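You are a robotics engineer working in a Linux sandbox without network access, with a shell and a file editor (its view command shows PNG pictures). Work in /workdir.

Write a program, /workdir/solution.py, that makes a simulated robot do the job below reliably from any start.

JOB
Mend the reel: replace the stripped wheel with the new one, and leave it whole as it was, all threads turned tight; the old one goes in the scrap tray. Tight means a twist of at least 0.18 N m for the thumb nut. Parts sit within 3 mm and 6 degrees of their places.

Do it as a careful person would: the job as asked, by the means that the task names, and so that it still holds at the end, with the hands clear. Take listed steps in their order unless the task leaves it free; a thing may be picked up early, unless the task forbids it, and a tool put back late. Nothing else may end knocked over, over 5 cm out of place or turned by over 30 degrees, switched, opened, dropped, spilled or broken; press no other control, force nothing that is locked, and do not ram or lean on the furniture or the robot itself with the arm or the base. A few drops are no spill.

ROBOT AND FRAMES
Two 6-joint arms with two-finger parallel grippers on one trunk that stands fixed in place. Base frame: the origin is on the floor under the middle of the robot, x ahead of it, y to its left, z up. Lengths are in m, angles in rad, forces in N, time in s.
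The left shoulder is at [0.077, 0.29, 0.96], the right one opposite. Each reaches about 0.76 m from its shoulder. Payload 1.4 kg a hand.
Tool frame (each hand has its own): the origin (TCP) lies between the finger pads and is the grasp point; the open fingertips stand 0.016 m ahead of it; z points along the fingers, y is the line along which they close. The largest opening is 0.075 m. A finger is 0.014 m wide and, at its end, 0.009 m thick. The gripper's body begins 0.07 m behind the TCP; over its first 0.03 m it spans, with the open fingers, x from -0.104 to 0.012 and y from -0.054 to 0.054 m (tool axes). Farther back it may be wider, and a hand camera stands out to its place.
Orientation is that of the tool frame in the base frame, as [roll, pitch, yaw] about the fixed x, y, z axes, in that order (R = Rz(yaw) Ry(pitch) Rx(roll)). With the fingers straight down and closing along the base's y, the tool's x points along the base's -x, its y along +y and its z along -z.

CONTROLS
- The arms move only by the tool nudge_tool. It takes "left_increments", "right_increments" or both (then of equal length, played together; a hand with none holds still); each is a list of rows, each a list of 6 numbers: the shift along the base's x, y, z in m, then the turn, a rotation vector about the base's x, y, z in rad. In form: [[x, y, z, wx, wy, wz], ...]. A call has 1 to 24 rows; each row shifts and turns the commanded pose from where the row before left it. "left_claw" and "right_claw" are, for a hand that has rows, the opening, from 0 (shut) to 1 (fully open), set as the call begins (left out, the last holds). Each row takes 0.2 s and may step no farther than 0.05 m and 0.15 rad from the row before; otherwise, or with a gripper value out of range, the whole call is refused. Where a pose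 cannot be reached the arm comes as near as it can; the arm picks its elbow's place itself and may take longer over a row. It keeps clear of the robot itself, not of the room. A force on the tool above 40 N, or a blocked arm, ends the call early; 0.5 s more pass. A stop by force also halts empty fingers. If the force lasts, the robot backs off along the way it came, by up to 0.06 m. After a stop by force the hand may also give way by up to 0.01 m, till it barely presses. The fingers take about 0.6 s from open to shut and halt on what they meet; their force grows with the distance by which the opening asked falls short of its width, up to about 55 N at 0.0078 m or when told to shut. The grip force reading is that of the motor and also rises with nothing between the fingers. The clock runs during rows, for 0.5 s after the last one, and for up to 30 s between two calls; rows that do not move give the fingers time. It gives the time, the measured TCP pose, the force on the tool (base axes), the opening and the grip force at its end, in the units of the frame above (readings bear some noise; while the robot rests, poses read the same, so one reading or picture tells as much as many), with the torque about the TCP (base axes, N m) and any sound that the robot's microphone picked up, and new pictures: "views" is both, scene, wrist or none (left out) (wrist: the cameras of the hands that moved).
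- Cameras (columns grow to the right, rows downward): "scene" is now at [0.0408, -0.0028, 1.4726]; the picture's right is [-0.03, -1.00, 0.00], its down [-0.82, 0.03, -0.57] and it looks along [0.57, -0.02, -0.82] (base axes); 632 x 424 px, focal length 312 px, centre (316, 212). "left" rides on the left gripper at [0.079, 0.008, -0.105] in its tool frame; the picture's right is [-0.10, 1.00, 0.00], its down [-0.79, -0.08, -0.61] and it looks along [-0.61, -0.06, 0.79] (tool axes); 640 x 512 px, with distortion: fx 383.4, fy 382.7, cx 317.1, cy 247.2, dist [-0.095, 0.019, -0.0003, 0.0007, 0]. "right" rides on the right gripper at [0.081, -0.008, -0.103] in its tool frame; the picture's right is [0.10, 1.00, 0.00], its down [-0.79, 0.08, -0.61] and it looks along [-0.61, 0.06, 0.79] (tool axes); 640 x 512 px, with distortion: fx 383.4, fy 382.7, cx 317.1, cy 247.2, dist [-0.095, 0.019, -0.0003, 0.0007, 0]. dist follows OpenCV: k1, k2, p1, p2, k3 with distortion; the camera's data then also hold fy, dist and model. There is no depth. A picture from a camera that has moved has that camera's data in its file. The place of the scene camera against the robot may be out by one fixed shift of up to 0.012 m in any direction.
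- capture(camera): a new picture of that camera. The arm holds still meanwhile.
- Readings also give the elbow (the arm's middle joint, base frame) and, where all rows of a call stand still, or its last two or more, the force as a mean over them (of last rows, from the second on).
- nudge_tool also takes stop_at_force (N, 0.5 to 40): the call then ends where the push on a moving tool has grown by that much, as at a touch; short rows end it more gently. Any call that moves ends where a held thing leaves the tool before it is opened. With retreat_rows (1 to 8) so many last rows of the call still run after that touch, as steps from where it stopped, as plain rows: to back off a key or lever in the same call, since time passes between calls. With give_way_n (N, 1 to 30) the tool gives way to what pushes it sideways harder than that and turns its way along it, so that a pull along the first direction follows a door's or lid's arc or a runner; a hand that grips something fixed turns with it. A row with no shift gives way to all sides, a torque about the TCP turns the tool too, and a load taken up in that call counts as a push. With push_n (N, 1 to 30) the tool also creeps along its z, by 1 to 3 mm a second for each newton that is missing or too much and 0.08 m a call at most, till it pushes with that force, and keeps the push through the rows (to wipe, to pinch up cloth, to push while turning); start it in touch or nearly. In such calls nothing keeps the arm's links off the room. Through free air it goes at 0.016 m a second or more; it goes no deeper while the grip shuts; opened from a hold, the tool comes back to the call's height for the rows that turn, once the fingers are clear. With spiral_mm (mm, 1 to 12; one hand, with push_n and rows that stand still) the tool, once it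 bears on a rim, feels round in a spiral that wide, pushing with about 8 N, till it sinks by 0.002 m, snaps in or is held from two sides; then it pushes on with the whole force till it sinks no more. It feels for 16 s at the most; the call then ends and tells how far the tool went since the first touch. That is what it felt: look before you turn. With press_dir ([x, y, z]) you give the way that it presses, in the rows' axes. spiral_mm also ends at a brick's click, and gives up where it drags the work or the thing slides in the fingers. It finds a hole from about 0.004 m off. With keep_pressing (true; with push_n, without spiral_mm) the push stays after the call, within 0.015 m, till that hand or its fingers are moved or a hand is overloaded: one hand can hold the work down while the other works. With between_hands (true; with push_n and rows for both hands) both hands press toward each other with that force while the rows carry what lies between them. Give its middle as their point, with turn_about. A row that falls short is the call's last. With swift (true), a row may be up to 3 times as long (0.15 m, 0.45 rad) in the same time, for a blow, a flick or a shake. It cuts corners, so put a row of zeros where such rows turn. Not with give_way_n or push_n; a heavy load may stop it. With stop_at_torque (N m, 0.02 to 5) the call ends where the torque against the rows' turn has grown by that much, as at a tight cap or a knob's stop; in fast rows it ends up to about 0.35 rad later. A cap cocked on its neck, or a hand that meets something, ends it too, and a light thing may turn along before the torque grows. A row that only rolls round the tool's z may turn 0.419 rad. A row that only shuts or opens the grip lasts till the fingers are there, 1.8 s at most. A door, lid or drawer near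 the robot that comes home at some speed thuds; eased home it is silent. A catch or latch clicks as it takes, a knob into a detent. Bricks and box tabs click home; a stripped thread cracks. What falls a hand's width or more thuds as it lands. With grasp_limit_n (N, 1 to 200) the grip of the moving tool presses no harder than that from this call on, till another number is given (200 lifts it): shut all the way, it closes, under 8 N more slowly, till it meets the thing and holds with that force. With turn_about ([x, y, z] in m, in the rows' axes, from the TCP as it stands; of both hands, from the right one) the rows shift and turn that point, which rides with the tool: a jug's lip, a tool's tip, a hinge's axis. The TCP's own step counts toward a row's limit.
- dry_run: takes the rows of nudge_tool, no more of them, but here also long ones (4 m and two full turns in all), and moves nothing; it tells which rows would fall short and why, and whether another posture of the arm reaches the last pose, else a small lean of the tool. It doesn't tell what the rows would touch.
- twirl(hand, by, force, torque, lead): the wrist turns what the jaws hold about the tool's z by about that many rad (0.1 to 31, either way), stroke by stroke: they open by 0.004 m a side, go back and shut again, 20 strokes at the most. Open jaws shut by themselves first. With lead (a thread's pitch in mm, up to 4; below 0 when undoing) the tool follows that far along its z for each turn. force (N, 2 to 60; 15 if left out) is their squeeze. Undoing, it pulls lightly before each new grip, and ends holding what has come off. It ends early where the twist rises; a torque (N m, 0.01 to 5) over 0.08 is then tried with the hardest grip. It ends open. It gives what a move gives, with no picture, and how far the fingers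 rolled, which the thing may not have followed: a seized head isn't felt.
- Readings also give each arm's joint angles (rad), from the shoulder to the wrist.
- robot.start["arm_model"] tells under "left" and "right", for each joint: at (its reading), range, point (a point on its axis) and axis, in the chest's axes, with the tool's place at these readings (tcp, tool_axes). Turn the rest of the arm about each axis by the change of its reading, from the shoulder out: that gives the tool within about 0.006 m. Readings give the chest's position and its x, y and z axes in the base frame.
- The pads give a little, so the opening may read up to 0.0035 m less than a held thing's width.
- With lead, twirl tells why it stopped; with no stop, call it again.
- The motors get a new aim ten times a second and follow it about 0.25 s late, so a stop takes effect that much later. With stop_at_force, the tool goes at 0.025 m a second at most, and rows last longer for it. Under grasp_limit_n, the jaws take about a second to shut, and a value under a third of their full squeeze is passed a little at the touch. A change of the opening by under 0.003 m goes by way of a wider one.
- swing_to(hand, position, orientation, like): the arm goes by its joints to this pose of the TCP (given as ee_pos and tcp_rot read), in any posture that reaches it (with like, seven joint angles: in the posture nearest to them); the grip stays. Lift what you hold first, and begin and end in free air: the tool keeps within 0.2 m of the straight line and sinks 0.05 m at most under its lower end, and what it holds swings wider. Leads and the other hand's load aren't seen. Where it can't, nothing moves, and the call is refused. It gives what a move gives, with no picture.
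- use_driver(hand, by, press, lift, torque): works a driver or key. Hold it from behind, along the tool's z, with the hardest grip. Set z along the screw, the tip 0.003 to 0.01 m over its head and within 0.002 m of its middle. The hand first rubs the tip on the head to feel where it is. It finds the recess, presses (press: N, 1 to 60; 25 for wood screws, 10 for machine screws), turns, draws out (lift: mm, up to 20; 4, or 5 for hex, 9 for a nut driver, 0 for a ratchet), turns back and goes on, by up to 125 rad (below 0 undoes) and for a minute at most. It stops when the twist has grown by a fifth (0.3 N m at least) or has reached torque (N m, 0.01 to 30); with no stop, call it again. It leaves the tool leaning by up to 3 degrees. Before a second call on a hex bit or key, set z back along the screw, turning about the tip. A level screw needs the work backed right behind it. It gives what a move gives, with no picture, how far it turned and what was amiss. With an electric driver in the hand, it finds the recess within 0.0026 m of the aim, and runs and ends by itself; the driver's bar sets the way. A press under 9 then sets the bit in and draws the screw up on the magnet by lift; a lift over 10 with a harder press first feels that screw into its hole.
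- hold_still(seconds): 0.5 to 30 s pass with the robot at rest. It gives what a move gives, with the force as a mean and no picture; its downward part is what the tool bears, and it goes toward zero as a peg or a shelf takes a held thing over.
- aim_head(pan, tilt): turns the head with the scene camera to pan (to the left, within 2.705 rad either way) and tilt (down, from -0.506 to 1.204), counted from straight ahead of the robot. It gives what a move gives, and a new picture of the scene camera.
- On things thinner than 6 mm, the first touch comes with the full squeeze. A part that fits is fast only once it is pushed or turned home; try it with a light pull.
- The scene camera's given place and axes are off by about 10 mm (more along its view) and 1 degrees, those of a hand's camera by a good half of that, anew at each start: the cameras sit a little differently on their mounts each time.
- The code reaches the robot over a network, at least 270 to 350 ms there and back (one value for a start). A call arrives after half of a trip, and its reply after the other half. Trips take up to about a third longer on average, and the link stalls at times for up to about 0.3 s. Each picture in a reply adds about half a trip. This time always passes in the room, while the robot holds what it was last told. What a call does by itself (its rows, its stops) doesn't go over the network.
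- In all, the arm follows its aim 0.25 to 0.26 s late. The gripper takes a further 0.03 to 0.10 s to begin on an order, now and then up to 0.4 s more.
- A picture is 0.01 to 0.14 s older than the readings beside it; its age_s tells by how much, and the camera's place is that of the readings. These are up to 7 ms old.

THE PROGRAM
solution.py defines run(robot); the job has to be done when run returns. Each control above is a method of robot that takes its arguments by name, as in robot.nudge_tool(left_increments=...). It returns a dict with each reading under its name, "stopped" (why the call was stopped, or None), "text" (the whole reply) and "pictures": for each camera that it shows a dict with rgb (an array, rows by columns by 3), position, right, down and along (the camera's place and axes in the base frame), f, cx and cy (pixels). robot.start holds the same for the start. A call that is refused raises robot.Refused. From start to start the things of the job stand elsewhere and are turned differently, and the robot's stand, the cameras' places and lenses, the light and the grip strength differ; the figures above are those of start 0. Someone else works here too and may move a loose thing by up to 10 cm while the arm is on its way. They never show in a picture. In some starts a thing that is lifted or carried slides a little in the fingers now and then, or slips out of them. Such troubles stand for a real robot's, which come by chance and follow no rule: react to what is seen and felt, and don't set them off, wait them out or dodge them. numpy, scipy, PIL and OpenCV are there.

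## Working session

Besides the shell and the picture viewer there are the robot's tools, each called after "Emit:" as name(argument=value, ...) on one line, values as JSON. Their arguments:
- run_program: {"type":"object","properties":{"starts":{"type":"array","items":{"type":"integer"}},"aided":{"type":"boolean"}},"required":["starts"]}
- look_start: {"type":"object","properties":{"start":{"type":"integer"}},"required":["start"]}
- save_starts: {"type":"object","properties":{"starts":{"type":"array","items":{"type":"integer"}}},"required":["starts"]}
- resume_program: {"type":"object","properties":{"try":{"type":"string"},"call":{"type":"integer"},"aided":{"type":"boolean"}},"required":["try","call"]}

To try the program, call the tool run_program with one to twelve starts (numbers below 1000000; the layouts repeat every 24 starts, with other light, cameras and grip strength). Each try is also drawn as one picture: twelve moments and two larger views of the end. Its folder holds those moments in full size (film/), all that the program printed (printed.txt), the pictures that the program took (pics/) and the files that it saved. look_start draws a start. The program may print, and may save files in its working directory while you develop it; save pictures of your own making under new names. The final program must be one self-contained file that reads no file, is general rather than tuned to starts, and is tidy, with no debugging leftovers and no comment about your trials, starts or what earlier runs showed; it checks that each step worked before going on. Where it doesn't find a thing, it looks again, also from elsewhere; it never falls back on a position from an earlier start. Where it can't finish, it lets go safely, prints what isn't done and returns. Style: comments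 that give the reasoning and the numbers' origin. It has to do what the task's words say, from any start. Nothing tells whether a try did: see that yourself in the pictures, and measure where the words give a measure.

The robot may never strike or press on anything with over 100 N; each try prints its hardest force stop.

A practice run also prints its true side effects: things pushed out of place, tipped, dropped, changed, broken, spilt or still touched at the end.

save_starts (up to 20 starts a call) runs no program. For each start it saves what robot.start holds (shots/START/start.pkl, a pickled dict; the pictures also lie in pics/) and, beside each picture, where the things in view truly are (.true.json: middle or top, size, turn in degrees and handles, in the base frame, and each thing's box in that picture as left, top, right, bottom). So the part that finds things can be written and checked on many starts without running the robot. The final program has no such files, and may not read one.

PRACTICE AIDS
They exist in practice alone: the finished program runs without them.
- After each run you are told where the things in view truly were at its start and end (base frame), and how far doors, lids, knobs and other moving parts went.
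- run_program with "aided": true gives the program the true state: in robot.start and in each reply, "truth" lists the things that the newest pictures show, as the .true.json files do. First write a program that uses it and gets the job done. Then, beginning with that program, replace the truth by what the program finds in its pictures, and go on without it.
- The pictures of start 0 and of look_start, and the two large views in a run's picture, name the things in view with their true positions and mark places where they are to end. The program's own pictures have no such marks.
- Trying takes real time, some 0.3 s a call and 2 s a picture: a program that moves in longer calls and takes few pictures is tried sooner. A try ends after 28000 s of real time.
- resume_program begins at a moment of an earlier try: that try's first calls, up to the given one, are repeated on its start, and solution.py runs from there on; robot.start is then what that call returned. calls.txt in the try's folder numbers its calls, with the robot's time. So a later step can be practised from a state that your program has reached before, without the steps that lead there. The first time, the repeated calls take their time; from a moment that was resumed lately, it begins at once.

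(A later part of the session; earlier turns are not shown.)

```bash
cd /workdir && sed -n 1,420p src/f_job.py
```

```text
# ------------------------------------------------------------------------------ the job

HOVER = 105 * MM  # height of the pinch at which a held part clears the stud by 10 mm
LOW_HOVER = 40 * MM  # above a grip on the bench: clears every loose thing
JAW_ROOM = 16 * MM  # how much wider than a part the jaws open
GRIP_FORCE = 30.0  # N; the pads then slip on the nut at about 0.5 N m, well short of harming the thread
SCREWING_LEAN = 15 * DEG  # with this lean the wrist stands over the pinch, and turning leaves the arm still
TIGHT = 0.3  # N m above the reading in free turning: the 0.18 asked for, and room for the reading's noise
HEAD_VIEWS = ((-0.1, 0.95), (0.3, 0.9), (-0.5, 0.9), (0.0, 0.75))


class Hold:
    """A part in a hand: its pose in the tool frame, as expected at the grasp and as last seen."""

    def __init__(self, arm, part, expected, covariance):
        self.arm, self.part, self.expected, self.covariance = arm, part, expected, covariance
        self.local, self.count = expected, 0

    @property
    def frame(self):
        return self.arm.tool @ self.local

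    @property
    def lean(self):
        return np.arctan2(-self.local[0, 2], -self.local[2, 2])

    def tool_for(self, place, yaw):
        """The tool's pose, facing yaw, that stands the part upright at a place."""
        part = levelled(self.frame)
        part = swung(part, wrapped(yaw - facing(part @ inverse(self.local))) * UP, part[:3, 3])
        return pose(part[:3, :3], place) @ inverse(self.local)


def facing(tool):
    """The bearing toward which the fingers lean, read off the line along which they close."""
    return bearing(tool[:3, 1]) - np.pi / 2


class Job:

    def __init__(self, robot):
        self.robot = robot
        self.arms = [Arm(robot, side) for side in ("right", "left")]
        self.hands = list(self.arms)  # those that know where they are
        self.jig, self.survey, self.tray, self.hold = None, None, None, None
        self.stack = {}  # what sits on the jig, with its pose
        self.astray = None  # a part that is not where it was put
        self.tooth_phase, self.scrapped, self.tight = None, False, False

    # ---------------------------------------------------------------- looking

    def above(self, place, height):
        return np.r_[place[:2], self.jig[2, 3] + height]

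    @property
    def post(self):
        return self.stack[CASE][:3, 3]

    def height_of(self, frame):
        return frame[2, 3] - self.jig[2, 3]

    def nearest_hands(self, *places):
        return sorted(self.hands, key=lambda arm: sum(np.linalg.norm(arm.shoulder - place) for place in places))

    def stand_clear(self, arm, out=0.0):
        sign = np.sign(arm.shoulder[1])
        goal = pose(turn(0.3 * sign * UP) @ FINGERS_DOWN, [0.25 - out, (0.38 + out) * sign, 1.0])
        if arm.miss(goal) > 15 * MM:
            self.travel(arm, goal)

    def look_over_bench(self, attempt=0):
        """A picture from the head with both arms aside; later attempts look from other angles."""
        for arm in self.arms:
            self.stand_clear(arm, out=0.03 * min(attempt, 2))
        pan, tilt = HEAD_VIEWS[attempt % len(HEAD_VIEWS)]
        picture = self.robot.aim_head(pan=pan, tilt=tilt)["pictures"]["scene"]
        if self.jig is None:
            self.jig = Survey(picture, 0.75).find_jig()  # a usual bench's height, to start the fit from
        if self.jig is not None:
            self.survey = Survey(picture, self.jig[2, 3])
            self.survey.build_heights(self.jig)

    def seek(self, name, finder):
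        for attempt in range(len(HEAD_VIEWS)):
            self.look_over_bench(attempt)
            found = finder()
            if found is not None:
                return found
        raise Trouble(f"the {name} is not to be seen")

    def find_reel(self):
        self.seek("reel's plate", lambda: self.jig)
        self.stack = {part: self.jig @ upright(part.seat * UP) for part in (CASE, OLD_WHEEL, LID, NUT)}
        for arm in self.arms[::-1]:
            if not self.get_bearings(arm):
                print(f"The {arm.side} hand's camera does not find the plate; going on without that hand.")
                self.hands.remove(arm)
            self.stand_clear(arm)

    def others(self, part=None):
        held = [(self.hold.part, self.hold.frame)] if self.hold else []
        return [(other, frame) for other, frame in [*self.stack.items(), *held] if other is not part]

    def look(self, arm):
        """A picture from the hand. Where it shows the plate, that tells where the hand truly is."""
        view = arm.look()
        view.fixed = False
        if view.shows(view.project(carry(self.jig, PLATE.rim(None).points))).mean() > 0.2:
            fit = find_plate(view, self.jig, 2 * arm.doubt + spread(1.5 * MM, 0.5 * DEG), arm.tool[:3, 3],
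                             self.others())
            if fit.sure:
                arm.correct(self.jig @ inverse(fit.frame) @ arm.tool, fit.covariance + spread(0.1 * MM, 0.05 * DEG))
                view.frame, view.fixed = arm.tool @ arm.seat, True
        return view

    def get_bearings(self, arm):
        """Finds how the hand's camera sits, and then the plate, from far enough back to see it whole."""
        picture = self.robot.start["pictures"][arm.side]
        arm.seat, fit = find_seat(picture, arm.side, self.robot.start[arm.side + "_width"])
        way = (self.post - arm.shoulder) * [1, 1, 0]
        for height, back, swing in ((0.19, 0.07, 0), (0.2, 0.11, 0.4), (0.16, 0.05, -0.4)):
            yaw = bearing(way) + swing
            point = self.above(self.post - heading(yaw) * max(back, np.linalg.norm(way) - 0.41), height)
            self.travel(arm, grip_pose(point, yaw, 10 * DEG))
            if fit.share < 0.7:
                arm.seat, fit = find_seat(self.robot.capture(camera=arm.side)["pictures"][arm.side], arm.side, arm.opening)
            if fit.share >= 0.7 and self.look(arm).fixed:
                return True
        return False

    def see_reel(self, view):
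        """The reel sits loose in the jig and shifts by a millimetre or two; follows it by its rim."""
        part = LID if LID in self.stack else CASE
        guess = self.jig @ upright(part.seat * UP)
        guess[:2, 3] = self.stack[part][:2, 3]
        fit = part.find(view, guess, spread([2 * MM, 2 * MM, 0.15 * MM], 0.1 * DEG), self.others(part))
        if fit.sure:
            for frame in self.stack.values():
                frame[:2, 3] = fit.frame[:2, 3]
        return fit.sure

    def see_on_post(self, view, part, height):
        """Fits a part that is on the post at about this height."""
        guess = pose(self.stack.get(part, self.jig)[:3, :3], self.above(self.post, height))
        yaw = 20 * DEG if part.toothed else 0.1 * DEG
        return part.find(view, guess, spread([0.3 * MM, 0.3 * MM, 3 * MM], [1 * DEG, 1 * DEG, yaw]), self.others(part))

    def see_held(self, view):
        """Measures how the part sits in the fingers; it may have slid or turned between the pads."""
        hold, tool = self.hold, self.hold.arm.tool
        axes, pinch = np.kron(np.eye(2), tool[:3, :3]), hold.arm.pinch
        guess = tool @ hold.expected
        fit = hold.part.find(view, guess, axes @ hold.covariance @ axes.T, pivot=pinch)
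        if not fit.sure or fit.count < 0.85 * hold.count or fit.strain > 3.5:
            loose = spread([3.5 * MM, 0.3 * MM, 3.5 * MM], [1 * DEG, 12 * DEG, 1 * DEG], tool[:3, :3])
            loose[3:, 3:] += hold.part.toothed * np.outer(guess[:3, 2], guess[:3, 2]) * TOOTH ** 2
            starts = [swung(guess, angle * DEG * tool[:3, 1], pinch) for angle in range(-30, 31, 6)]
            wide = hold.part.find(view, guess, loose, pivot=pinch, starts=starts)
            if wide.sure and wide.count > fit.count + 3:
                fit = wide
                hold.expected = inverse(tool) @ fit.frame
                hold.covariance = axes.T @ fit.covariance @ axes + spread(0.3 * MM, 0.5 * DEG)
        if fit.sure:
            hold.local, hold.count = inverse(tool) @ fit.frame, fit.count
        return fit.sure

    # ---------------------------------------------------------------- planning and travel

    def travel(self, arm, goal):
        """Goes straight to a pose, but over whatever stands in the way."""
        hold = self.hold if self.hold and self.hold.arm is arm else None
        poses = line(arm.tool, goal, 14 * MM if hold else 25 * MM)
        if self.survey:
            points = hand_points(arm.opening)
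            if hold:
                points = np.r_[points, carry(hold.local, np.r_[hold.part.hull, hold.part.hull * [0.5, 0.5, 1]])]
            lacks = np.array([max(6 * MM - self.survey.headroom(carry(frame, points)), 0) for frame in poses])
            lifts = ndimage.maximum_filter1d(lacks, 5)
            poses = [shifted(frame, lift * UP) for frame, lift in zip([arm.tool, *poses], [lifts[0], *lifts])]
            poses += line(poses[-1], goal, 10 * MM) if lifts[-1] > 0 else []
        arm.run(poses)

    def yaw_at(self, arm, part, place, lean, on_bench=True):
        """A yaw at which the hand can hold a part that stands at a place, and lift it; None if none."""
        point = place + part.grip * UP
        high = point + LOW_HOVER * UP if on_bench else self.above(point, HOVER)
        for swing in (0, 25, -25, 50, -50, 75, -75):
            yaw = bearing(place - arm.shoulder) + swing * DEG
            low = grip_pose(point, yaw, lean)
            points = carry(low, hand_points(part.width + JAW_ROOM))
            fingers = np.linalg.norm(points - point, axis=1) < 0.06
            clear = self.survey.headroom(points[~fingers]) > 10 * MM
            if clear and (not on_bench or self.survey.headroom(points[fingers]) > -1 * MM):
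                if arm.reaches(low) and arm.reaches(grip_pose(high, yaw, lean)):
                    return yaw
                if swing == 0 and lean > 10 * DEG:
                    return None  # leaning straight away from the shoulder reaches farthest
        return None

    def grips(self, part, place, on_post):
        """The ways to take a part: arm, lean and yaw, the nearer arm and the usual lean first."""
        for lean in np.array([15, 20, 10, 25, 30, 5, 35, 40]) * DEG:
            for arm in self.nearest_hands(self.post, place):
                yaw = self.yaw_at(arm, part, place, lean, not on_post)
                if yaw is not None:
                    yield arm, lean, yaw

    def places_on_bench(self, arm, part, lean, near):
        """Free places, each with a yaw, at which the hand can put a part down."""
        places = self.survey.free_places(part.radius, near)
        for place in places[np.linalg.norm((places - arm.shoulder)[:, :2], axis=1) < 0.46 + 0.22 * lean][:120:3]:
            yaw = self.yaw_at(arm, part, place, lean)
            if yaw is not None:
                yield place, yaw

    def pose_in_tray(self, arm, lean):
        """A tool pose that puts a wheel on the tray's floor, tipped a little if it is far to reach."""
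        room = TRAY_INSIDE - OLD_WHEEL.radius - 10 * MM
        toward = unit((carry(inverse(self.tray), arm.shoulder) * [1, 1, 0]))
        for tip, share in ((0, 0), (0, 0.6), (0, 1), (10, 0.6), (10, 1), (20, 1)):
            place = carry(self.tray, share * room * toward / np.abs(toward).max() + TRAY_FLOOR * UP)
            height = OLD_WHEEL.grip * np.cos(tip * DEG) + OLD_WHEEL.radius * np.sin(tip * DEG)
            for swing in (0, 20, -20):
                low = grip_pose(place + height * UP, bearing(place - arm.shoulder) + swing * DEG, lean + tip * DEG)
                points = carry(low, hand_points(OLD_WHEEL.width + JAW_ROOM))
                body = points[np.linalg.norm(points - carry(low, PINCH), axis=1) > 0.06]
                if self.survey.headroom(body) > 10 * MM and arm.reaches(low) and arm.reaches(shifted(low, LOW_HOVER * UP)):
                    return low
        return None

    def errand(self, arm, part, lean):
        """The way to put a part, held with this lean, where it is wanted next; None if out of reach."""
        if part is OLD_WHEEL:
            put, where = self.set_in_tray, self.pose_in_tray(arm, lean)
        elif self.scrapped:
            put, where = self.set_on_post, self.yaw_at(arm, part, self.above(self.post, part.seat), lean, False)
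        else:
            put, where = self.set_on_bench, next(self.places_on_bench(arm, part, lean, self.post), None)
        return None if where is None else partial(put, where)

    def route(self, part, place, on_post):
        """A grip and an errand for a part; if no one grip serves, it goes by way of a place on the bench."""
        for arm, lean, yaw in self.grips(part, place, on_post):
            errand = self.errand(arm, part, lean)
            if errand:
                return arm, lean, yaw, errand
        goal = self.tray[:3, 3] if part is OLD_WHEEL else self.post
        for arm, lean, yaw in self.grips(part, place, on_post):
            for spot in islice(self.places_on_bench(arm, part, lean, (goal + [0.35, 0, goal[2]]) / 2), 4):
                if any(self.errand(other, part, slant) for other, slant, _ in self.grips(part, spot[0], False)):
                    return arm, lean, yaw, partial(self.set_on_bench, spot)
        raise Trouble(f"no hand can bring the {part.name} to its place")

    # ---------------------------------------------------------------- taking and putting

    def close_on(self, arm, part, fit, force=GRIP_FORCE):
        """Shuts the jaws on a part that was seen as fit tells. They centre it along their line."""
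        if not arm.grasp(part, force):
            raise Trouble(f"the fingers closed to {arm.opening / MM:.0f} mm, not on the {part.name}")
        local = inverse(arm.tool) @ fit.frame
        held_at = carry(local, part.grip * UP)
        local = swung(local, [np.arcsin(local[1, 2]) * np.sign(local[2, 2]), 0, 0], held_at)
        axes = np.kron(np.eye(2), arm.tool[:3, :3])
        self.hold = Hold(arm, part, shifted(local, [0, -held_at[1], 0]),
                         axes.T @ fit.covariance @ axes + spread(0.5 * MM, [0.7 * DEG, 1 * DEG, 1 * DEG]))

    def let_go(self, room=JAW_ROOM):
        self.hold.arm.release(self.hold.part.width + room)
        self.hold = None

    def come_over_post(self, arm, yaw, lean, opening):
        self.travel(arm, grip_pose(self.above(self.post, HOVER), yaw, lean))
        if abs(arm.opening - opening) > 3 * MM:
            arm.open(opening)
        for back in (0, 25 * MM):
            if back:
                arm.go(shifted(arm.tool, back * (UP - heading(yaw))))
            view = self.look(arm)
            if view.fixed and self.see_reel(view):
                return view
        raise Trouble("the reel is not to be seen in its jig")

    def follow_on_post(self, view, part, height):
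        """Notes where on the post a part is now; one that is not there has gone astray."""
        fit = self.see_on_post(view, part, height)
        if not fit.sure:
            self.stack.pop(part, None)
            self.astray = part
            raise Trouble(f"the {part.name} is not to be seen on the post")
        self.stack[part] = fit.frame
        return fit

    def take_from_post(self, arm, part, yaw, lean):
        view = self.come_over_post(arm, yaw, lean, part.width + JAW_ROOM)
        point = carry(self.follow_on_post(view, part, self.height_of(self.stack[part])).frame, part.grip * UP)
        arm.settle(grip_pose(self.above(point, HOVER), yaw, lean), 2.5 * MM)
        arm.go(grip_pose(point + 6 * MM * UP, yaw, lean), 10 * MM)
        view = self.look(arm)
        self.see_reel(view)
        fit = self.follow_on_post(view, part, self.height_of(self.stack[part]))
        if part is OLD_WHEEL and self.tooth_phase is None:
            self.tooth_phase = bearing(fit.frame[:3, 0])
        arm.settle(grip_pose(carry(fit.frame, part.grip * UP), yaw, lean))
        self.close_on(arm, part, fit)
        self.stack.pop(part)
        self.draw_off(arm)

    def draw_off(self, arm):
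        arm.rise(self.jig[2, 3] + HOVER - arm.pinch[2], 9 * MM)
        view = self.look(arm)
        self.see_held(view)
        self.see_reel(view)

    def take_from_bench(self, arm, part, place, yaw, lean):
        frame, doubt = upright(place), spread([8 * MM, 8 * MM, 0], [1 * DEG, 1 * DEG, TOOTH if part.toothed else 1e-3])
        self.travel(arm, grip_pose(place + (part.grip + LOW_HOVER) * UP, yaw, lean))
        arm.open(FULL_OPENING if part is not NUT else 55 * MM)
        for above in (20 * MM, 6 * MM, 0):
            view = self.look(arm)
            doubt[2, 2] = arm.doubt[2, 2] + (0.3 * MM) ** 2
            fit = part.find(view, pose(frame[:3, :3], self.above(frame[:3, 3], 0)), doubt, self.others())
            if not fit.sure:
                raise Trouble(f"the {part.name} is not where it was")
            frame, doubt[:2, :2] = fit.frame, np.eye(2) * (3 * MM) ** 2
            goal = grip_pose(carry(frame, part.grip * UP), yaw, lean)
            if above == 6 * MM:
                arm.open(part.width + JAW_ROOM)
            if above:
                arm.go(shifted(goal, above * UP), 8 * MM)
        arm.settle(goal, 1 * MM)
        self.close_on(arm, part, fit)
        arm.rise(12 * MM, 12 * MM)
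        self.see_held(self.look(arm))
        arm.rise(LOW_HOVER - 12 * MM, LOW_HOVER)

    def set_on_bench(self, spot):
        hold, (place, yaw) = self.hold, spot
        arm, part = hold.arm, hold.part
        self.travel(arm, hold.tool_for(place + LOW_HOVER * UP, yaw))
        self.survey.occupy(place, part.radius)
        view = self.look(arm)
        self.see_held(view)
        view.hidden |= view.mask_of(carry(hold.frame, part.hull), 4)
        patch = place + lattice((1, 0.2), (1, 0.2), (0, 1)) * 0.75 * (part.radius + 8 * MM)
        if view.share_of(lambda rgb: azure(rgb) | warm(rgb) | pale(rgb), patch)[0] > 0.15:
            raise Trouble(f"the place meant for the {part.name} is no longer free")
        arm.go(hold.tool_for(place + 6 * MM * UP, yaw), 10 * MM)
        if arm.lower(hold.tool_for(place, yaw), beyond=10 * MM) > 8 * MM:
            raise Trouble(f"the {part.name} does not come down on the bench")
        self.let_go()
        arm.rise(LOW_HOVER, LOW_HOVER / 2)

    def set_in_tray(self, goal):
        hold, arm = self.hold, self.hold.arm
        self.travel(arm, shifted(goal, LOW_HOVER * UP))
        view = self.look(arm)
        self.see_held(view)
        view.hidden |= view.mask_of(carry(hold.frame, OLD_WHEEL.hull), 3)
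        fit = TRAY.find(view, self.tray, spread([10 * MM, 10 * MM, 2 * MM], [1 * DEG, 1 * DEG, 5 * DEG]))
        if fit.share < 0.6 or fit.count < 15:
            raise Trouble("the tray is not where it was")
        goal = shifted(goal, fit.frame[:3, 3] - self.tray[:3, 3])
        arm.settle(shifted(goal, LOW_HOVER * UP), 4 * MM)
        arm.go(shifted(goal, 6 * MM * UP), 10 * MM)
        if arm.lower(goal, beyond=10 * MM) > 12 * MM:
            raise Trouble("the stripped wheel does not come down in the tray")
        self.let_go(10 * MM)
        self.scrapped = True
        arm.rise(LOW_HOVER, LOW_HOVER / 2)

    def line_up(self, yaw, offset, within):
        """Brings the held part's bore just over the stud, seeing both in one picture."""
        hold, arm = self.hold, self.hold.arm
        for looks in range(6):
            view = self.look(arm)
            seen = self.see_held(view) & self.see_reel(view)
            aim = hold.tool_for(self.above(self.post + offset, STUD_TOP + 3 * MM), yaw)
            off = np.linalg.norm((hold.frame[:3, 3] - self.post - offset)[:2])
            if looks and seen and off < 1.3 * within and arm.miss(aim) < 1.5 * MM:
                return
            if off > 3 * MM:
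                arm.go(shifted(aim, 4 * MM * UP))
            arm.settle(aim, within)

    def set_on_post(self, yaw):
        """Feels the held part down the post; where it is held up, lifts it and lines it up anew."""
        hold = self.hold
        arm, part = hold.arm, hold.part
        seat = part.seat + (THREAD if part is NUT else 0)
        self.travel(arm, hold.tool_for(self.above(self.post, HOVER - part.grip), yaw))
        if part.toothed:  # with its teeth where the old one's were, it passes the pawl
            yaw += wrapped(TEETH * (self.tooth_phase - bearing(hold.frame[:3, 0]))) / TEETH
        # What the camera tells least well is the part's distance, so later tries aim short and long.
        for offset in np.outer([0, 0, -0.7, 0.7, 0, -1.4, 1.4, -0.7, 0.7, 0], heading(yaw)) * MM:
            self.line_up(yaw, offset, 0.5 * MM if part is NUT else 0.8 * MM)
            left = arm.lower(hold.tool_for(self.above(self.post + offset, seat), yaw), 4 * MM if part is NUT else 8 * MM)
            if left < (3.5 * MM if part is NUT else 2 * MM):
                self.stack[part] = pose(levelled(hold.frame)[:3, :3], self.above(self.post, seat))
                return self.leave_post()
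            print(f"The {part.name} is held up {left / MM:.0f} mm above its seat; lining it up again.")
            arm.rise(self.jig[2, 3] + STUD_TOP + 5 * MM - hold.frame[2, 3])
        raise Trouble(f"the {part.name} does not go onto the post")

    def leave_post(self):
        """Lets go of a part on the post, and sees from above how it sits."""
        arm, part = self.hold.arm, self.hold.part
        self.let_go()
        arm.rise(self.jig[2, 3] + HOVER - arm.pinch[2], 25 * MM)
        view = self.look(arm)
        self.see_reel(view)
        self.follow_on_post(view, part, self.height_of(self.stack[part]))

    # ---------------------------------------------------------------- the thread

    @property
    def nut_rise(self):
        return self.height_of(self.stack[NUT]) - NUT.seat

    def plan_strokes(self):
        """The arm that can turn farthest over the post, the yaw in the middle of its stroke, and half of it."""
```

```bash
cd /workdir && sed -n 420,600p src/f_job.py && cat ex/dev.py && cat ed.py build.sh
```

```text
        """The arm that can turn farthest over the post, the yaw in the middle of its stroke, and half of it."""
        for half in np.array([88, 80, 65, 50, 35]) * DEG:
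            for arm in self.nearest_hands(self.post):
                middle = bearing(self.post - arm.shoulder)
                poses = [grip_pose(self.above(self.post, height), middle + share * half, SCREWING_LEAN)
                         for height in (NUT.seat + NUT.grip, HOVER) for share in (-1, -0.5, 0, 0.5, 1)]
                if all(self.survey.headroom(carry(frame, hand_points(FULL_OPENING))) > 10 * MM and
                       arm.reaches(frame) for frame in poses):
                    return arm, middle, half
        raise Trouble("neither hand can turn over the post")

    def begin_strokes(self):
        """Brings the open hand down round the nut."""
        arm, middle, half = self.plan_strokes()
        for other in self.arms:
            if other is not arm:
                self.stand_clear(other)
        view = self.come_over_post(arm, middle, SCREWING_LEAN, NUT.width + JAW_ROOM)
        self.follow_on_post(view, NUT, NUT.seat + THREAD / 2)
        arm.settle(grip_pose(self.above(self.post, HOVER), middle, SCREWING_LEAN), 2.5 * MM)
        arm.go(grip_pose(self.above(self.post, NUT.seat + self.nut_rise + NUT.grip + 2 * MM), middle, SCREWING_LEAN),
               10 * MM)
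        self.look(arm)
        return arm, middle, half

    def swing_round_nut(self, arm, middle, yaw, height, climb=0.0, **options):
        """Turns the hand about the post to a yaw, by way of middle, its pinch climbing from height."""
        start = middle + wrapped(facing(arm.tool) - middle)
        return arm.follow([grip_pose(self.above(self.post, height + share * climb), start + share * (yaw - start),
                                     SCREWING_LEAN) for share in eased(int(abs(yaw - start) / 0.146) + 1)], **options)

    def grip_nut(self, arm, middle, yaw, force):
        self.swing_round_nut(arm, middle, yaw, NUT.seat + self.nut_rise + NUT.grip + 0.5 * MM)
        view = self.look(arm)
        self.see_reel(view)
        fit = self.follow_on_post(view, NUT, NUT.seat + self.nut_rise)
        arm.settle(grip_pose(self.above(self.post, NUT.seat + self.nut_rise + NUT.grip), yaw, SCREWING_LEAN), 1.5 * MM)
        self.close_on(arm, NUT, fit, force)

    def turn_nut(self, middle, yaw, press=1 * MM, **options):
        """One stroke along the thread, leaning on the nut lightly; gives the angle turned, and any stop."""
        arm = self.hold.arm
        start = middle + wrapped(facing(arm.tool) - middle)
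        stopped = self.swing_round_nut(arm, middle, yaw, arm.pinch[2] - self.jig[2, 3] - press,
                                       (yaw - start) / (2 * np.pi) * PITCH, free=False, **options)
        return middle + wrapped(facing(arm.tool) - middle) - start, stopped

    def unscrew(self):
        """Undoes the nut, and ends holding it above the stud."""
        arm, middle, half = self.begin_strokes()
        counted = self.nut_rise
        for _ in range(int(11 * np.pi / half)):
            # A nut that lags behind the strokes slips in the pads, and is gripped harder.
            self.grip_nut(arm, middle, middle - half, GRIP_FORCE if counted - self.nut_rise < 1.5 * MM else 50.0)
            climbed = self.turn_nut(middle, middle + half)[0] / (2 * np.pi) * PITCH
            counted += climbed
            if counted > THREAD + 0.4 * MM and self.nut_rise + climbed > THREAD - 0.1 * MM:
                # Still on the thread, the nut would lift the whole reel: try 5 mm and watch the lid.
                arm.rise(5 * MM, free=False)
                lid = self.see_on_post(self.look(arm), LID, LID.seat)
                if lid.sure and self.height_of(lid.frame) < LID.seat + 1.2 * MM and \
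                        self.height_of(self.hold.frame) > NUT.seat + THREAD + 2 * MM:
                    self.stack.pop(NUT)
                    return self.draw_off(arm)
                arm.lower(shifted(arm.tool, -5 * MM * UP))
            self.let_go()
        raise Trouble("the thumb nut does not come off")

    def screw_down(self):
        """Runs the nut down its thread, and tightens it in small steps while reading the twist."""
        arm, middle, half = self.begin_strokes()
        counted, idle = self.nut_rise, []
        for _ in range(int(12 * np.pi / half)):
            lags = self.nut_rise - counted > 1.5 * MM
            self.grip_nut(arm, middle, middle + half, 45.0 if lags else GRIP_FORCE)
            angle, stopped = self.turn_nut(middle, middle - half, 3 * MM if lags else 1 * MM, stop_at_torque=0.2)
            counted += angle / (2 * np.pi) * PITCH
            friction = np.median(idle) if idle else 0.1
            if self.nut_rise < 1.5 * MM and (stopped or arm.twist > friction + 0.1):
                while arm.twist < friction + TIGHT and wrapped(facing(arm.tool) - middle) > 4 * DEG - half:
                    self.turn_nut(middle, middle + wrapped(facing(arm.tool) - middle) - 5 * DEG, 0)
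                if arm.twist >= friction + TIGHT:
                    self.leave_post()
                    self.tight = self.nut_rise < 1 * MM
                    return
            elif not stopped:
                idle.append(arm.twist)
            self.let_go()
        raise Trouble("the thumb nut does not come tight")

    # ---------------------------------------------------------------- the steps

    def move(self, part):
        """Brings a part from wherever it is to where it is wanted next."""
        if part is OLD_WHEEL:
            self.tray = self.seek("scrap tray", lambda: self.survey.find_slab(TRAY))
        if part in self.stack:
            if part is not OLD_WHEEL:
                self.look_over_bench()
            if part is NUT:
                self.unscrew()
                return self.park()
            arm, lean, yaw, errand = self.route(part, self.stack[part][:3, 3], True)
            self.take_from_post(arm, part, yaw, lean)
        else:
            place = self.seek(part.name, lambda: self.survey.find_part(part, [(self.post, 0.06)]))
            self.survey.build_heights(self.jig, [carry(upright(place), part.hull * [1.15, 1.15, 1])])
            arm, lean, yaw, errand = self.route(part, place, False)
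            self.take_from_bench(arm, part, place, yaw, lean)
        errand()

    def park(self):
        hold = self.hold
        spot = next(self.places_on_bench(hold.arm, hold.part, hold.lean, self.post), None)
        if spot is None:
            raise Trouble(f"there is no room on the bench for the {hold.part.name}")
        self.set_on_bench(spot)

    def track_down(self):
        """Looks for a part that has gone astray, first on the post."""
        part = self.astray
        arm, lean, yaw = next(self.grips(part, self.above(self.post, part.seat), True))
        view = self.come_over_post(arm, yaw, lean, FULL_OPENING)
        fits = [self.see_on_post(view, part, height) for height in np.arange(part.seat + 4 * MM, STUD_TOP, 12 * MM)]
        best = max(fits, key=lambda fit: fit.sure * fit.count)
        if best.sure:
            self.stack[part] = best.frame
        self.astray = None

    def back_off(self):
        """After a trouble: notes a part that has left the hand, and lifts the hands out of harm's way."""
        hold = self.hold
        if hold and (hold.part in self.stack or not hold.arm.holds(hold.part)):
            self.let_go()
            self.stack.pop(hold.part, None)
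            self.astray = hold.part
        for arm in self.arms:
            if not self.hold and arm.opening < 30 * MM:
                arm.release(44 * MM)
            near_post = np.linalg.norm((arm.pinch - self.post)[:2]) < 0.07
            short = self.jig[2, 3] + (HOVER if near_post else LOW_HOVER + LID.grip) - arm.pinch[2]
            if short > 5 * MM:
                arm.rise(short, 12 * MM)

    def next_step(self):
        top = max(self.stack, key=lambda part: part.seat)
        perched = self.height_of(self.stack[top]) - top.seat > (THREAD + 2 * MM if top is NUT else 1.5 * MM)
        if self.hold:
            self.park()
        elif self.astray:
            self.track_down()
        elif OLD_WHEEL in self.stack or perched:
            self.move(top)
        elif not self.scrapped:
            self.move(OLD_WHEEL)
        elif top is not NUT:
            self.move({CASE: NEW_WHEEL, NEW_WHEEL: LID, LID: NUT}[top])
        else:
            self.screw_down()

    def mend(self):
        self.find_reel()
        troubles = 0
        while not self.tight:
            try:
                self.next_step()
            except Trouble as trouble:
                print(f"Trouble: {trouble}.")
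                troubles += 1
                if troubles > 6:
                    raise
                self.back_off()
        for arm in self.arms:
            self.stand_clear(arm)


def run(robot):
    Job(robot).mend()


# ======================= development wrapper (not part of the solution)
import pickle, traceback, functools, time as _time, os
np.set_printoptions(precision=2, suppress=True, linewidth=220)
_LOG, _STATE = [], {'n': 0, 'clock': 0, 'truth': {}}
import builtins as _b
_OUT = []
def _say(*a):
    if not _OUT: _OUT.append(open('log.txt', 'w'))
    _b.print(f"[{_STATE['n']:4d} {_STATE['clock']:6.1f}]", *a, file=_OUT[0], flush=True)
def print(*a): _say('PRINT', *a); _b.print(f"[{_STATE['n']}]", *a, flush=True)
class _Proxy:
    def __init__(s, r): s._r = r; s.start = r.start; s.Refused = r.Refused
    def __getattr__(s, name):
        f = getattr(s._r, name)
        def call(**k):
            r = f(**k); _STATE['n'] += 1; _STATE['clock'] = r.get('clock', _STATE['clock'])
            for t in r.get('truth') or []:
                if 'centre' in t: _STATE['truth'][t['name']] = t
            if r.get('pictures'): _STATE['pic'] = list(r['pictures'].values())[0]; _STATE['picn'] = _STATE['n']; _PICS[_STATE['n']] = _pack(_STATE['pic'])
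            _LOG.append((name, k, {a: b for a, b in r.items() if a != 'pictures'}))
            extra = [l for l in r['text'].split('\n') if l and not l.startswith(('left_', 'right_', 'chest', 'head', 'clock')) and 'joints allow' not in l]
            if r.get('stopped') or (extra and name == 'nudge_tool'): _say('  !!', name, r.get('stopped'), [e for e in extra if e != r.get('stopped')])
            return r
        return call
_PICS, _FITS, _FIX, _MOVES = {}, [], [], []
def _pack(p): return {**p, 'rgb': cv2.imencode('.png', np.asarray(p['rgb']))[1]}
def _truth(name):
    t = _STATE['truth'].get({'lid': 'reel lid', 'case': 'reel case'}.get(name, name))
    return '' if t is None else f"T{np.array(t['centre'])*1000} y{t['yaw']:.0f} t{t['tilt']}"
_find = Part.find
def _pfind(self, view, guess, covariance, others=(), pivot=None, starts=None):
    f = _find(self, view, guess, covariance, others, pivot, starts); j = _STATE['job'].jig
    rel = (f.frame[:3, 3] - j[:3, 3]) * 1000
    _say(f"    fit {self.name:14s} {'ok ' if f.sure else 'NO '} n{f.count} sh{f.share:.2f} st{f.strain:.1f} at{rel} tilt{f.frame[:2,2]/DEG} d{(f.frame[:3,3]-guess[:3,3])*1000}", 'WIDE' if starts else '', _truth(self.name))
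    _FITS.append(dict(pic=_STATE['picn'], name=self.name, cam=view.frame, hidden=np.packbits(view.hidden), guess=guess, cov=covariance, others=[(p.name, q.copy()) for p, q in others], pivot=pivot, starts=starts, frame=f.frame.copy(), found=f.found, agrees=f.agrees, sure=f.sure, truth=dict(_STATE['truth']), jig=j))
    return f
Part.find = _pfind
_plate = find_plate
def find_plate(view, guess, covariance, pivot, others):
    f = _plate(view, guess, covariance, pivot, others); d = f.frame @ inverse(guess)
    _say(f"    plate {'ok ' if f.sure else 'NO '} n{f.count} sh{f.share:.2f} st{f.strain:.1f} d{(carry(d,pivot)-pivot)*1000} r{turn_of(d[:3,:3])/DEG} prior{np.sqrt(np.diag(covariance))[:3]*1000} sd{np.sqrt(np.diag(f.covariance))[:3]*1000}")
    _FITS.append(dict(pic=_STATE['picn'], name='plate', cam=view.frame, hidden=np.packbits(view.hidden), guess=guess, cov=covariance, others=[(p.name, q.copy()) for p, q in others], pivot=pivot, frame=f.frame, found=f.found, agrees=f.agrees, sure=f.sure))
    return f
_slab = Slab.find
def _sfind(self, view, guess, covariance, *a, **k):
    f = _slab(self, view, guess, covariance, *a, **k)
    if self is TRAY:
        _say(f"    tray n{f.count} sh{f.share:.2f} d{(f.frame[:3,3]-guess[:3,3])*1000}")
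        _FITS.append(dict(pic=_STATE['picn'], name='tray', cam=view.frame, hidden=np.packbits(view.hidden), guess=guess, cov=covariance, frame=f.frame, found=f.found, agrees=f.agrees, sure=f.share > 0.6))
    return f
Slab.find = _sfind
_learn = Misreading.learn
def _mlearn(self, *a): _FIX.append((self.chain.points[0][1], *a)); _learn(self, *a)
Misreading.learn = _mlearn
_follow = Arm.follow
def _afollow(self, poses, **k):
    q0, t0 = self.joints, self.tool; r = _follow(self, poses, **k); g = gap(self.tool, poses[-1])
    _MOVES.append((self.side, q0, self.aim, self.lash, self.joints_for(poses[-1], self.joints), self.joints, np.r_[self.misreading.backlash, self.friction.play], len(poses), k, _STATE['n']))
    _say(f"      mv {self.side[0]} {len(poses):2d} by{gap(poses[-1],t0)[:3]*1000} err{g[:3]*1000} {g[3:]/DEG} w{self.opening*1000:.1f} tw{self.twist:.2f}", '' if k.get('free', True) else 'contact')
    return r
Arm.follow = _afollow
def _brief(x):
    if isinstance(x, Part): return x.name
    if isinstance(x, Arm): return x.side
    if isinstance(x, (float, np.floating)): return f'{x:.3f}'
    if isinstance(x, np.ndarray): return str(np.round((x[:3, 3] if x.ndim == 2 else x) * 1000))
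    if isinstance(x, (tuple, list)): return '(' + ', '.join(map(_brief, x)) + ')'
    return x if isinstance(x, str) else type(x).__name__ if x is not None and not isinstance(x, (int, bool)) else str(x)
def _trace(cls, name):
    f = getattr(cls, name)
    @functools.wraps(f)
    def g(self, *a, **k):
        _say(name, *map(_brief, a)); r = f(self, *a, **k)
        if r is not None: _say(' ', name, '->', _brief(r))
        return r
    setattr(cls, name, g)
for _n in list(vars(Job)):
    if callable(vars(Job)[_n]) and not _n.startswith(('_', 'see_', 'above', 'others', 'yaw_at', 'grips', 'swing_round', 'stand_clear', 'travel', 'pose_in', 'place', 'let_go', 'fits', 'height_of', 'nearest', 'errand', 'follow_on', 'close_on', 'next_step')) and _n != 'look': _trace(Job, _n)
_trace(Arm, 'lower')
_back = Job.back_off
def _jback(self):
    _say('TRUTH', {k: (np.round(np.array(t['centre'])*1000).tolist(), t['tilt']) for k, t in _STATE['truth'].items()})
    for a in self.arms:
        if a.pinch[2] < 0.93: self.robot.capture(camera=a.side)
    _say('TRUTH', {k: (np.round(np.array(t['centre'])*1000).tolist(), t['tilt']) for k, t in _STATE['truth'].items()})
    _back(self)
Job.back_off = _jback
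_init = Job.__init__
def _jinit(self, robot): _STATE['job'] = self; _init(self, robot)
Job.__init__ = _jinit
_run = run
def run(robot):
    t = _time.time()
    try: _run(_Proxy(robot))
    except BaseException: print('CRASH', traceback.format_exc()[-500:])
    finally:
        j = _STATE.get('job'); _say('END real', round(_time.time() - t), 'cpu', round(_time.process_time()), [np.r_[a.misreading.backlash, a.friction.play] * 1000 for a in j.arms])
        pickle.dump(dict(start={k: v for k, v in robot.start.items() if k != 'pictures'}, log=_LOG, pics=_PICS, fits=_FITS, fixes=_FIX, moves=_MOVES, seats=[a.seat for a in j.arms]), open('log.pkl', 'wb'))
A, B, C, D, E, F = ('src/a_geom.py', 'src/b_vision.py', 'src/c_models.py', 'src/d_arm.py', 'src/e_bench.py', 'src/f_job.py')
def sub(path, old, new):
    s = open(path).read()
    assert s.count(old) == 1, (path, old, s.count(old))
    open(path, 'w').write(s.replace(old, new))
#!/bin/bash
cd /workdir; cat src/[a-z]_*.py > lib.py
if [ "$1" = final ]; then cp lib.py solution.py; else cat lib.py ex/dev.py > solution.py; fi
```

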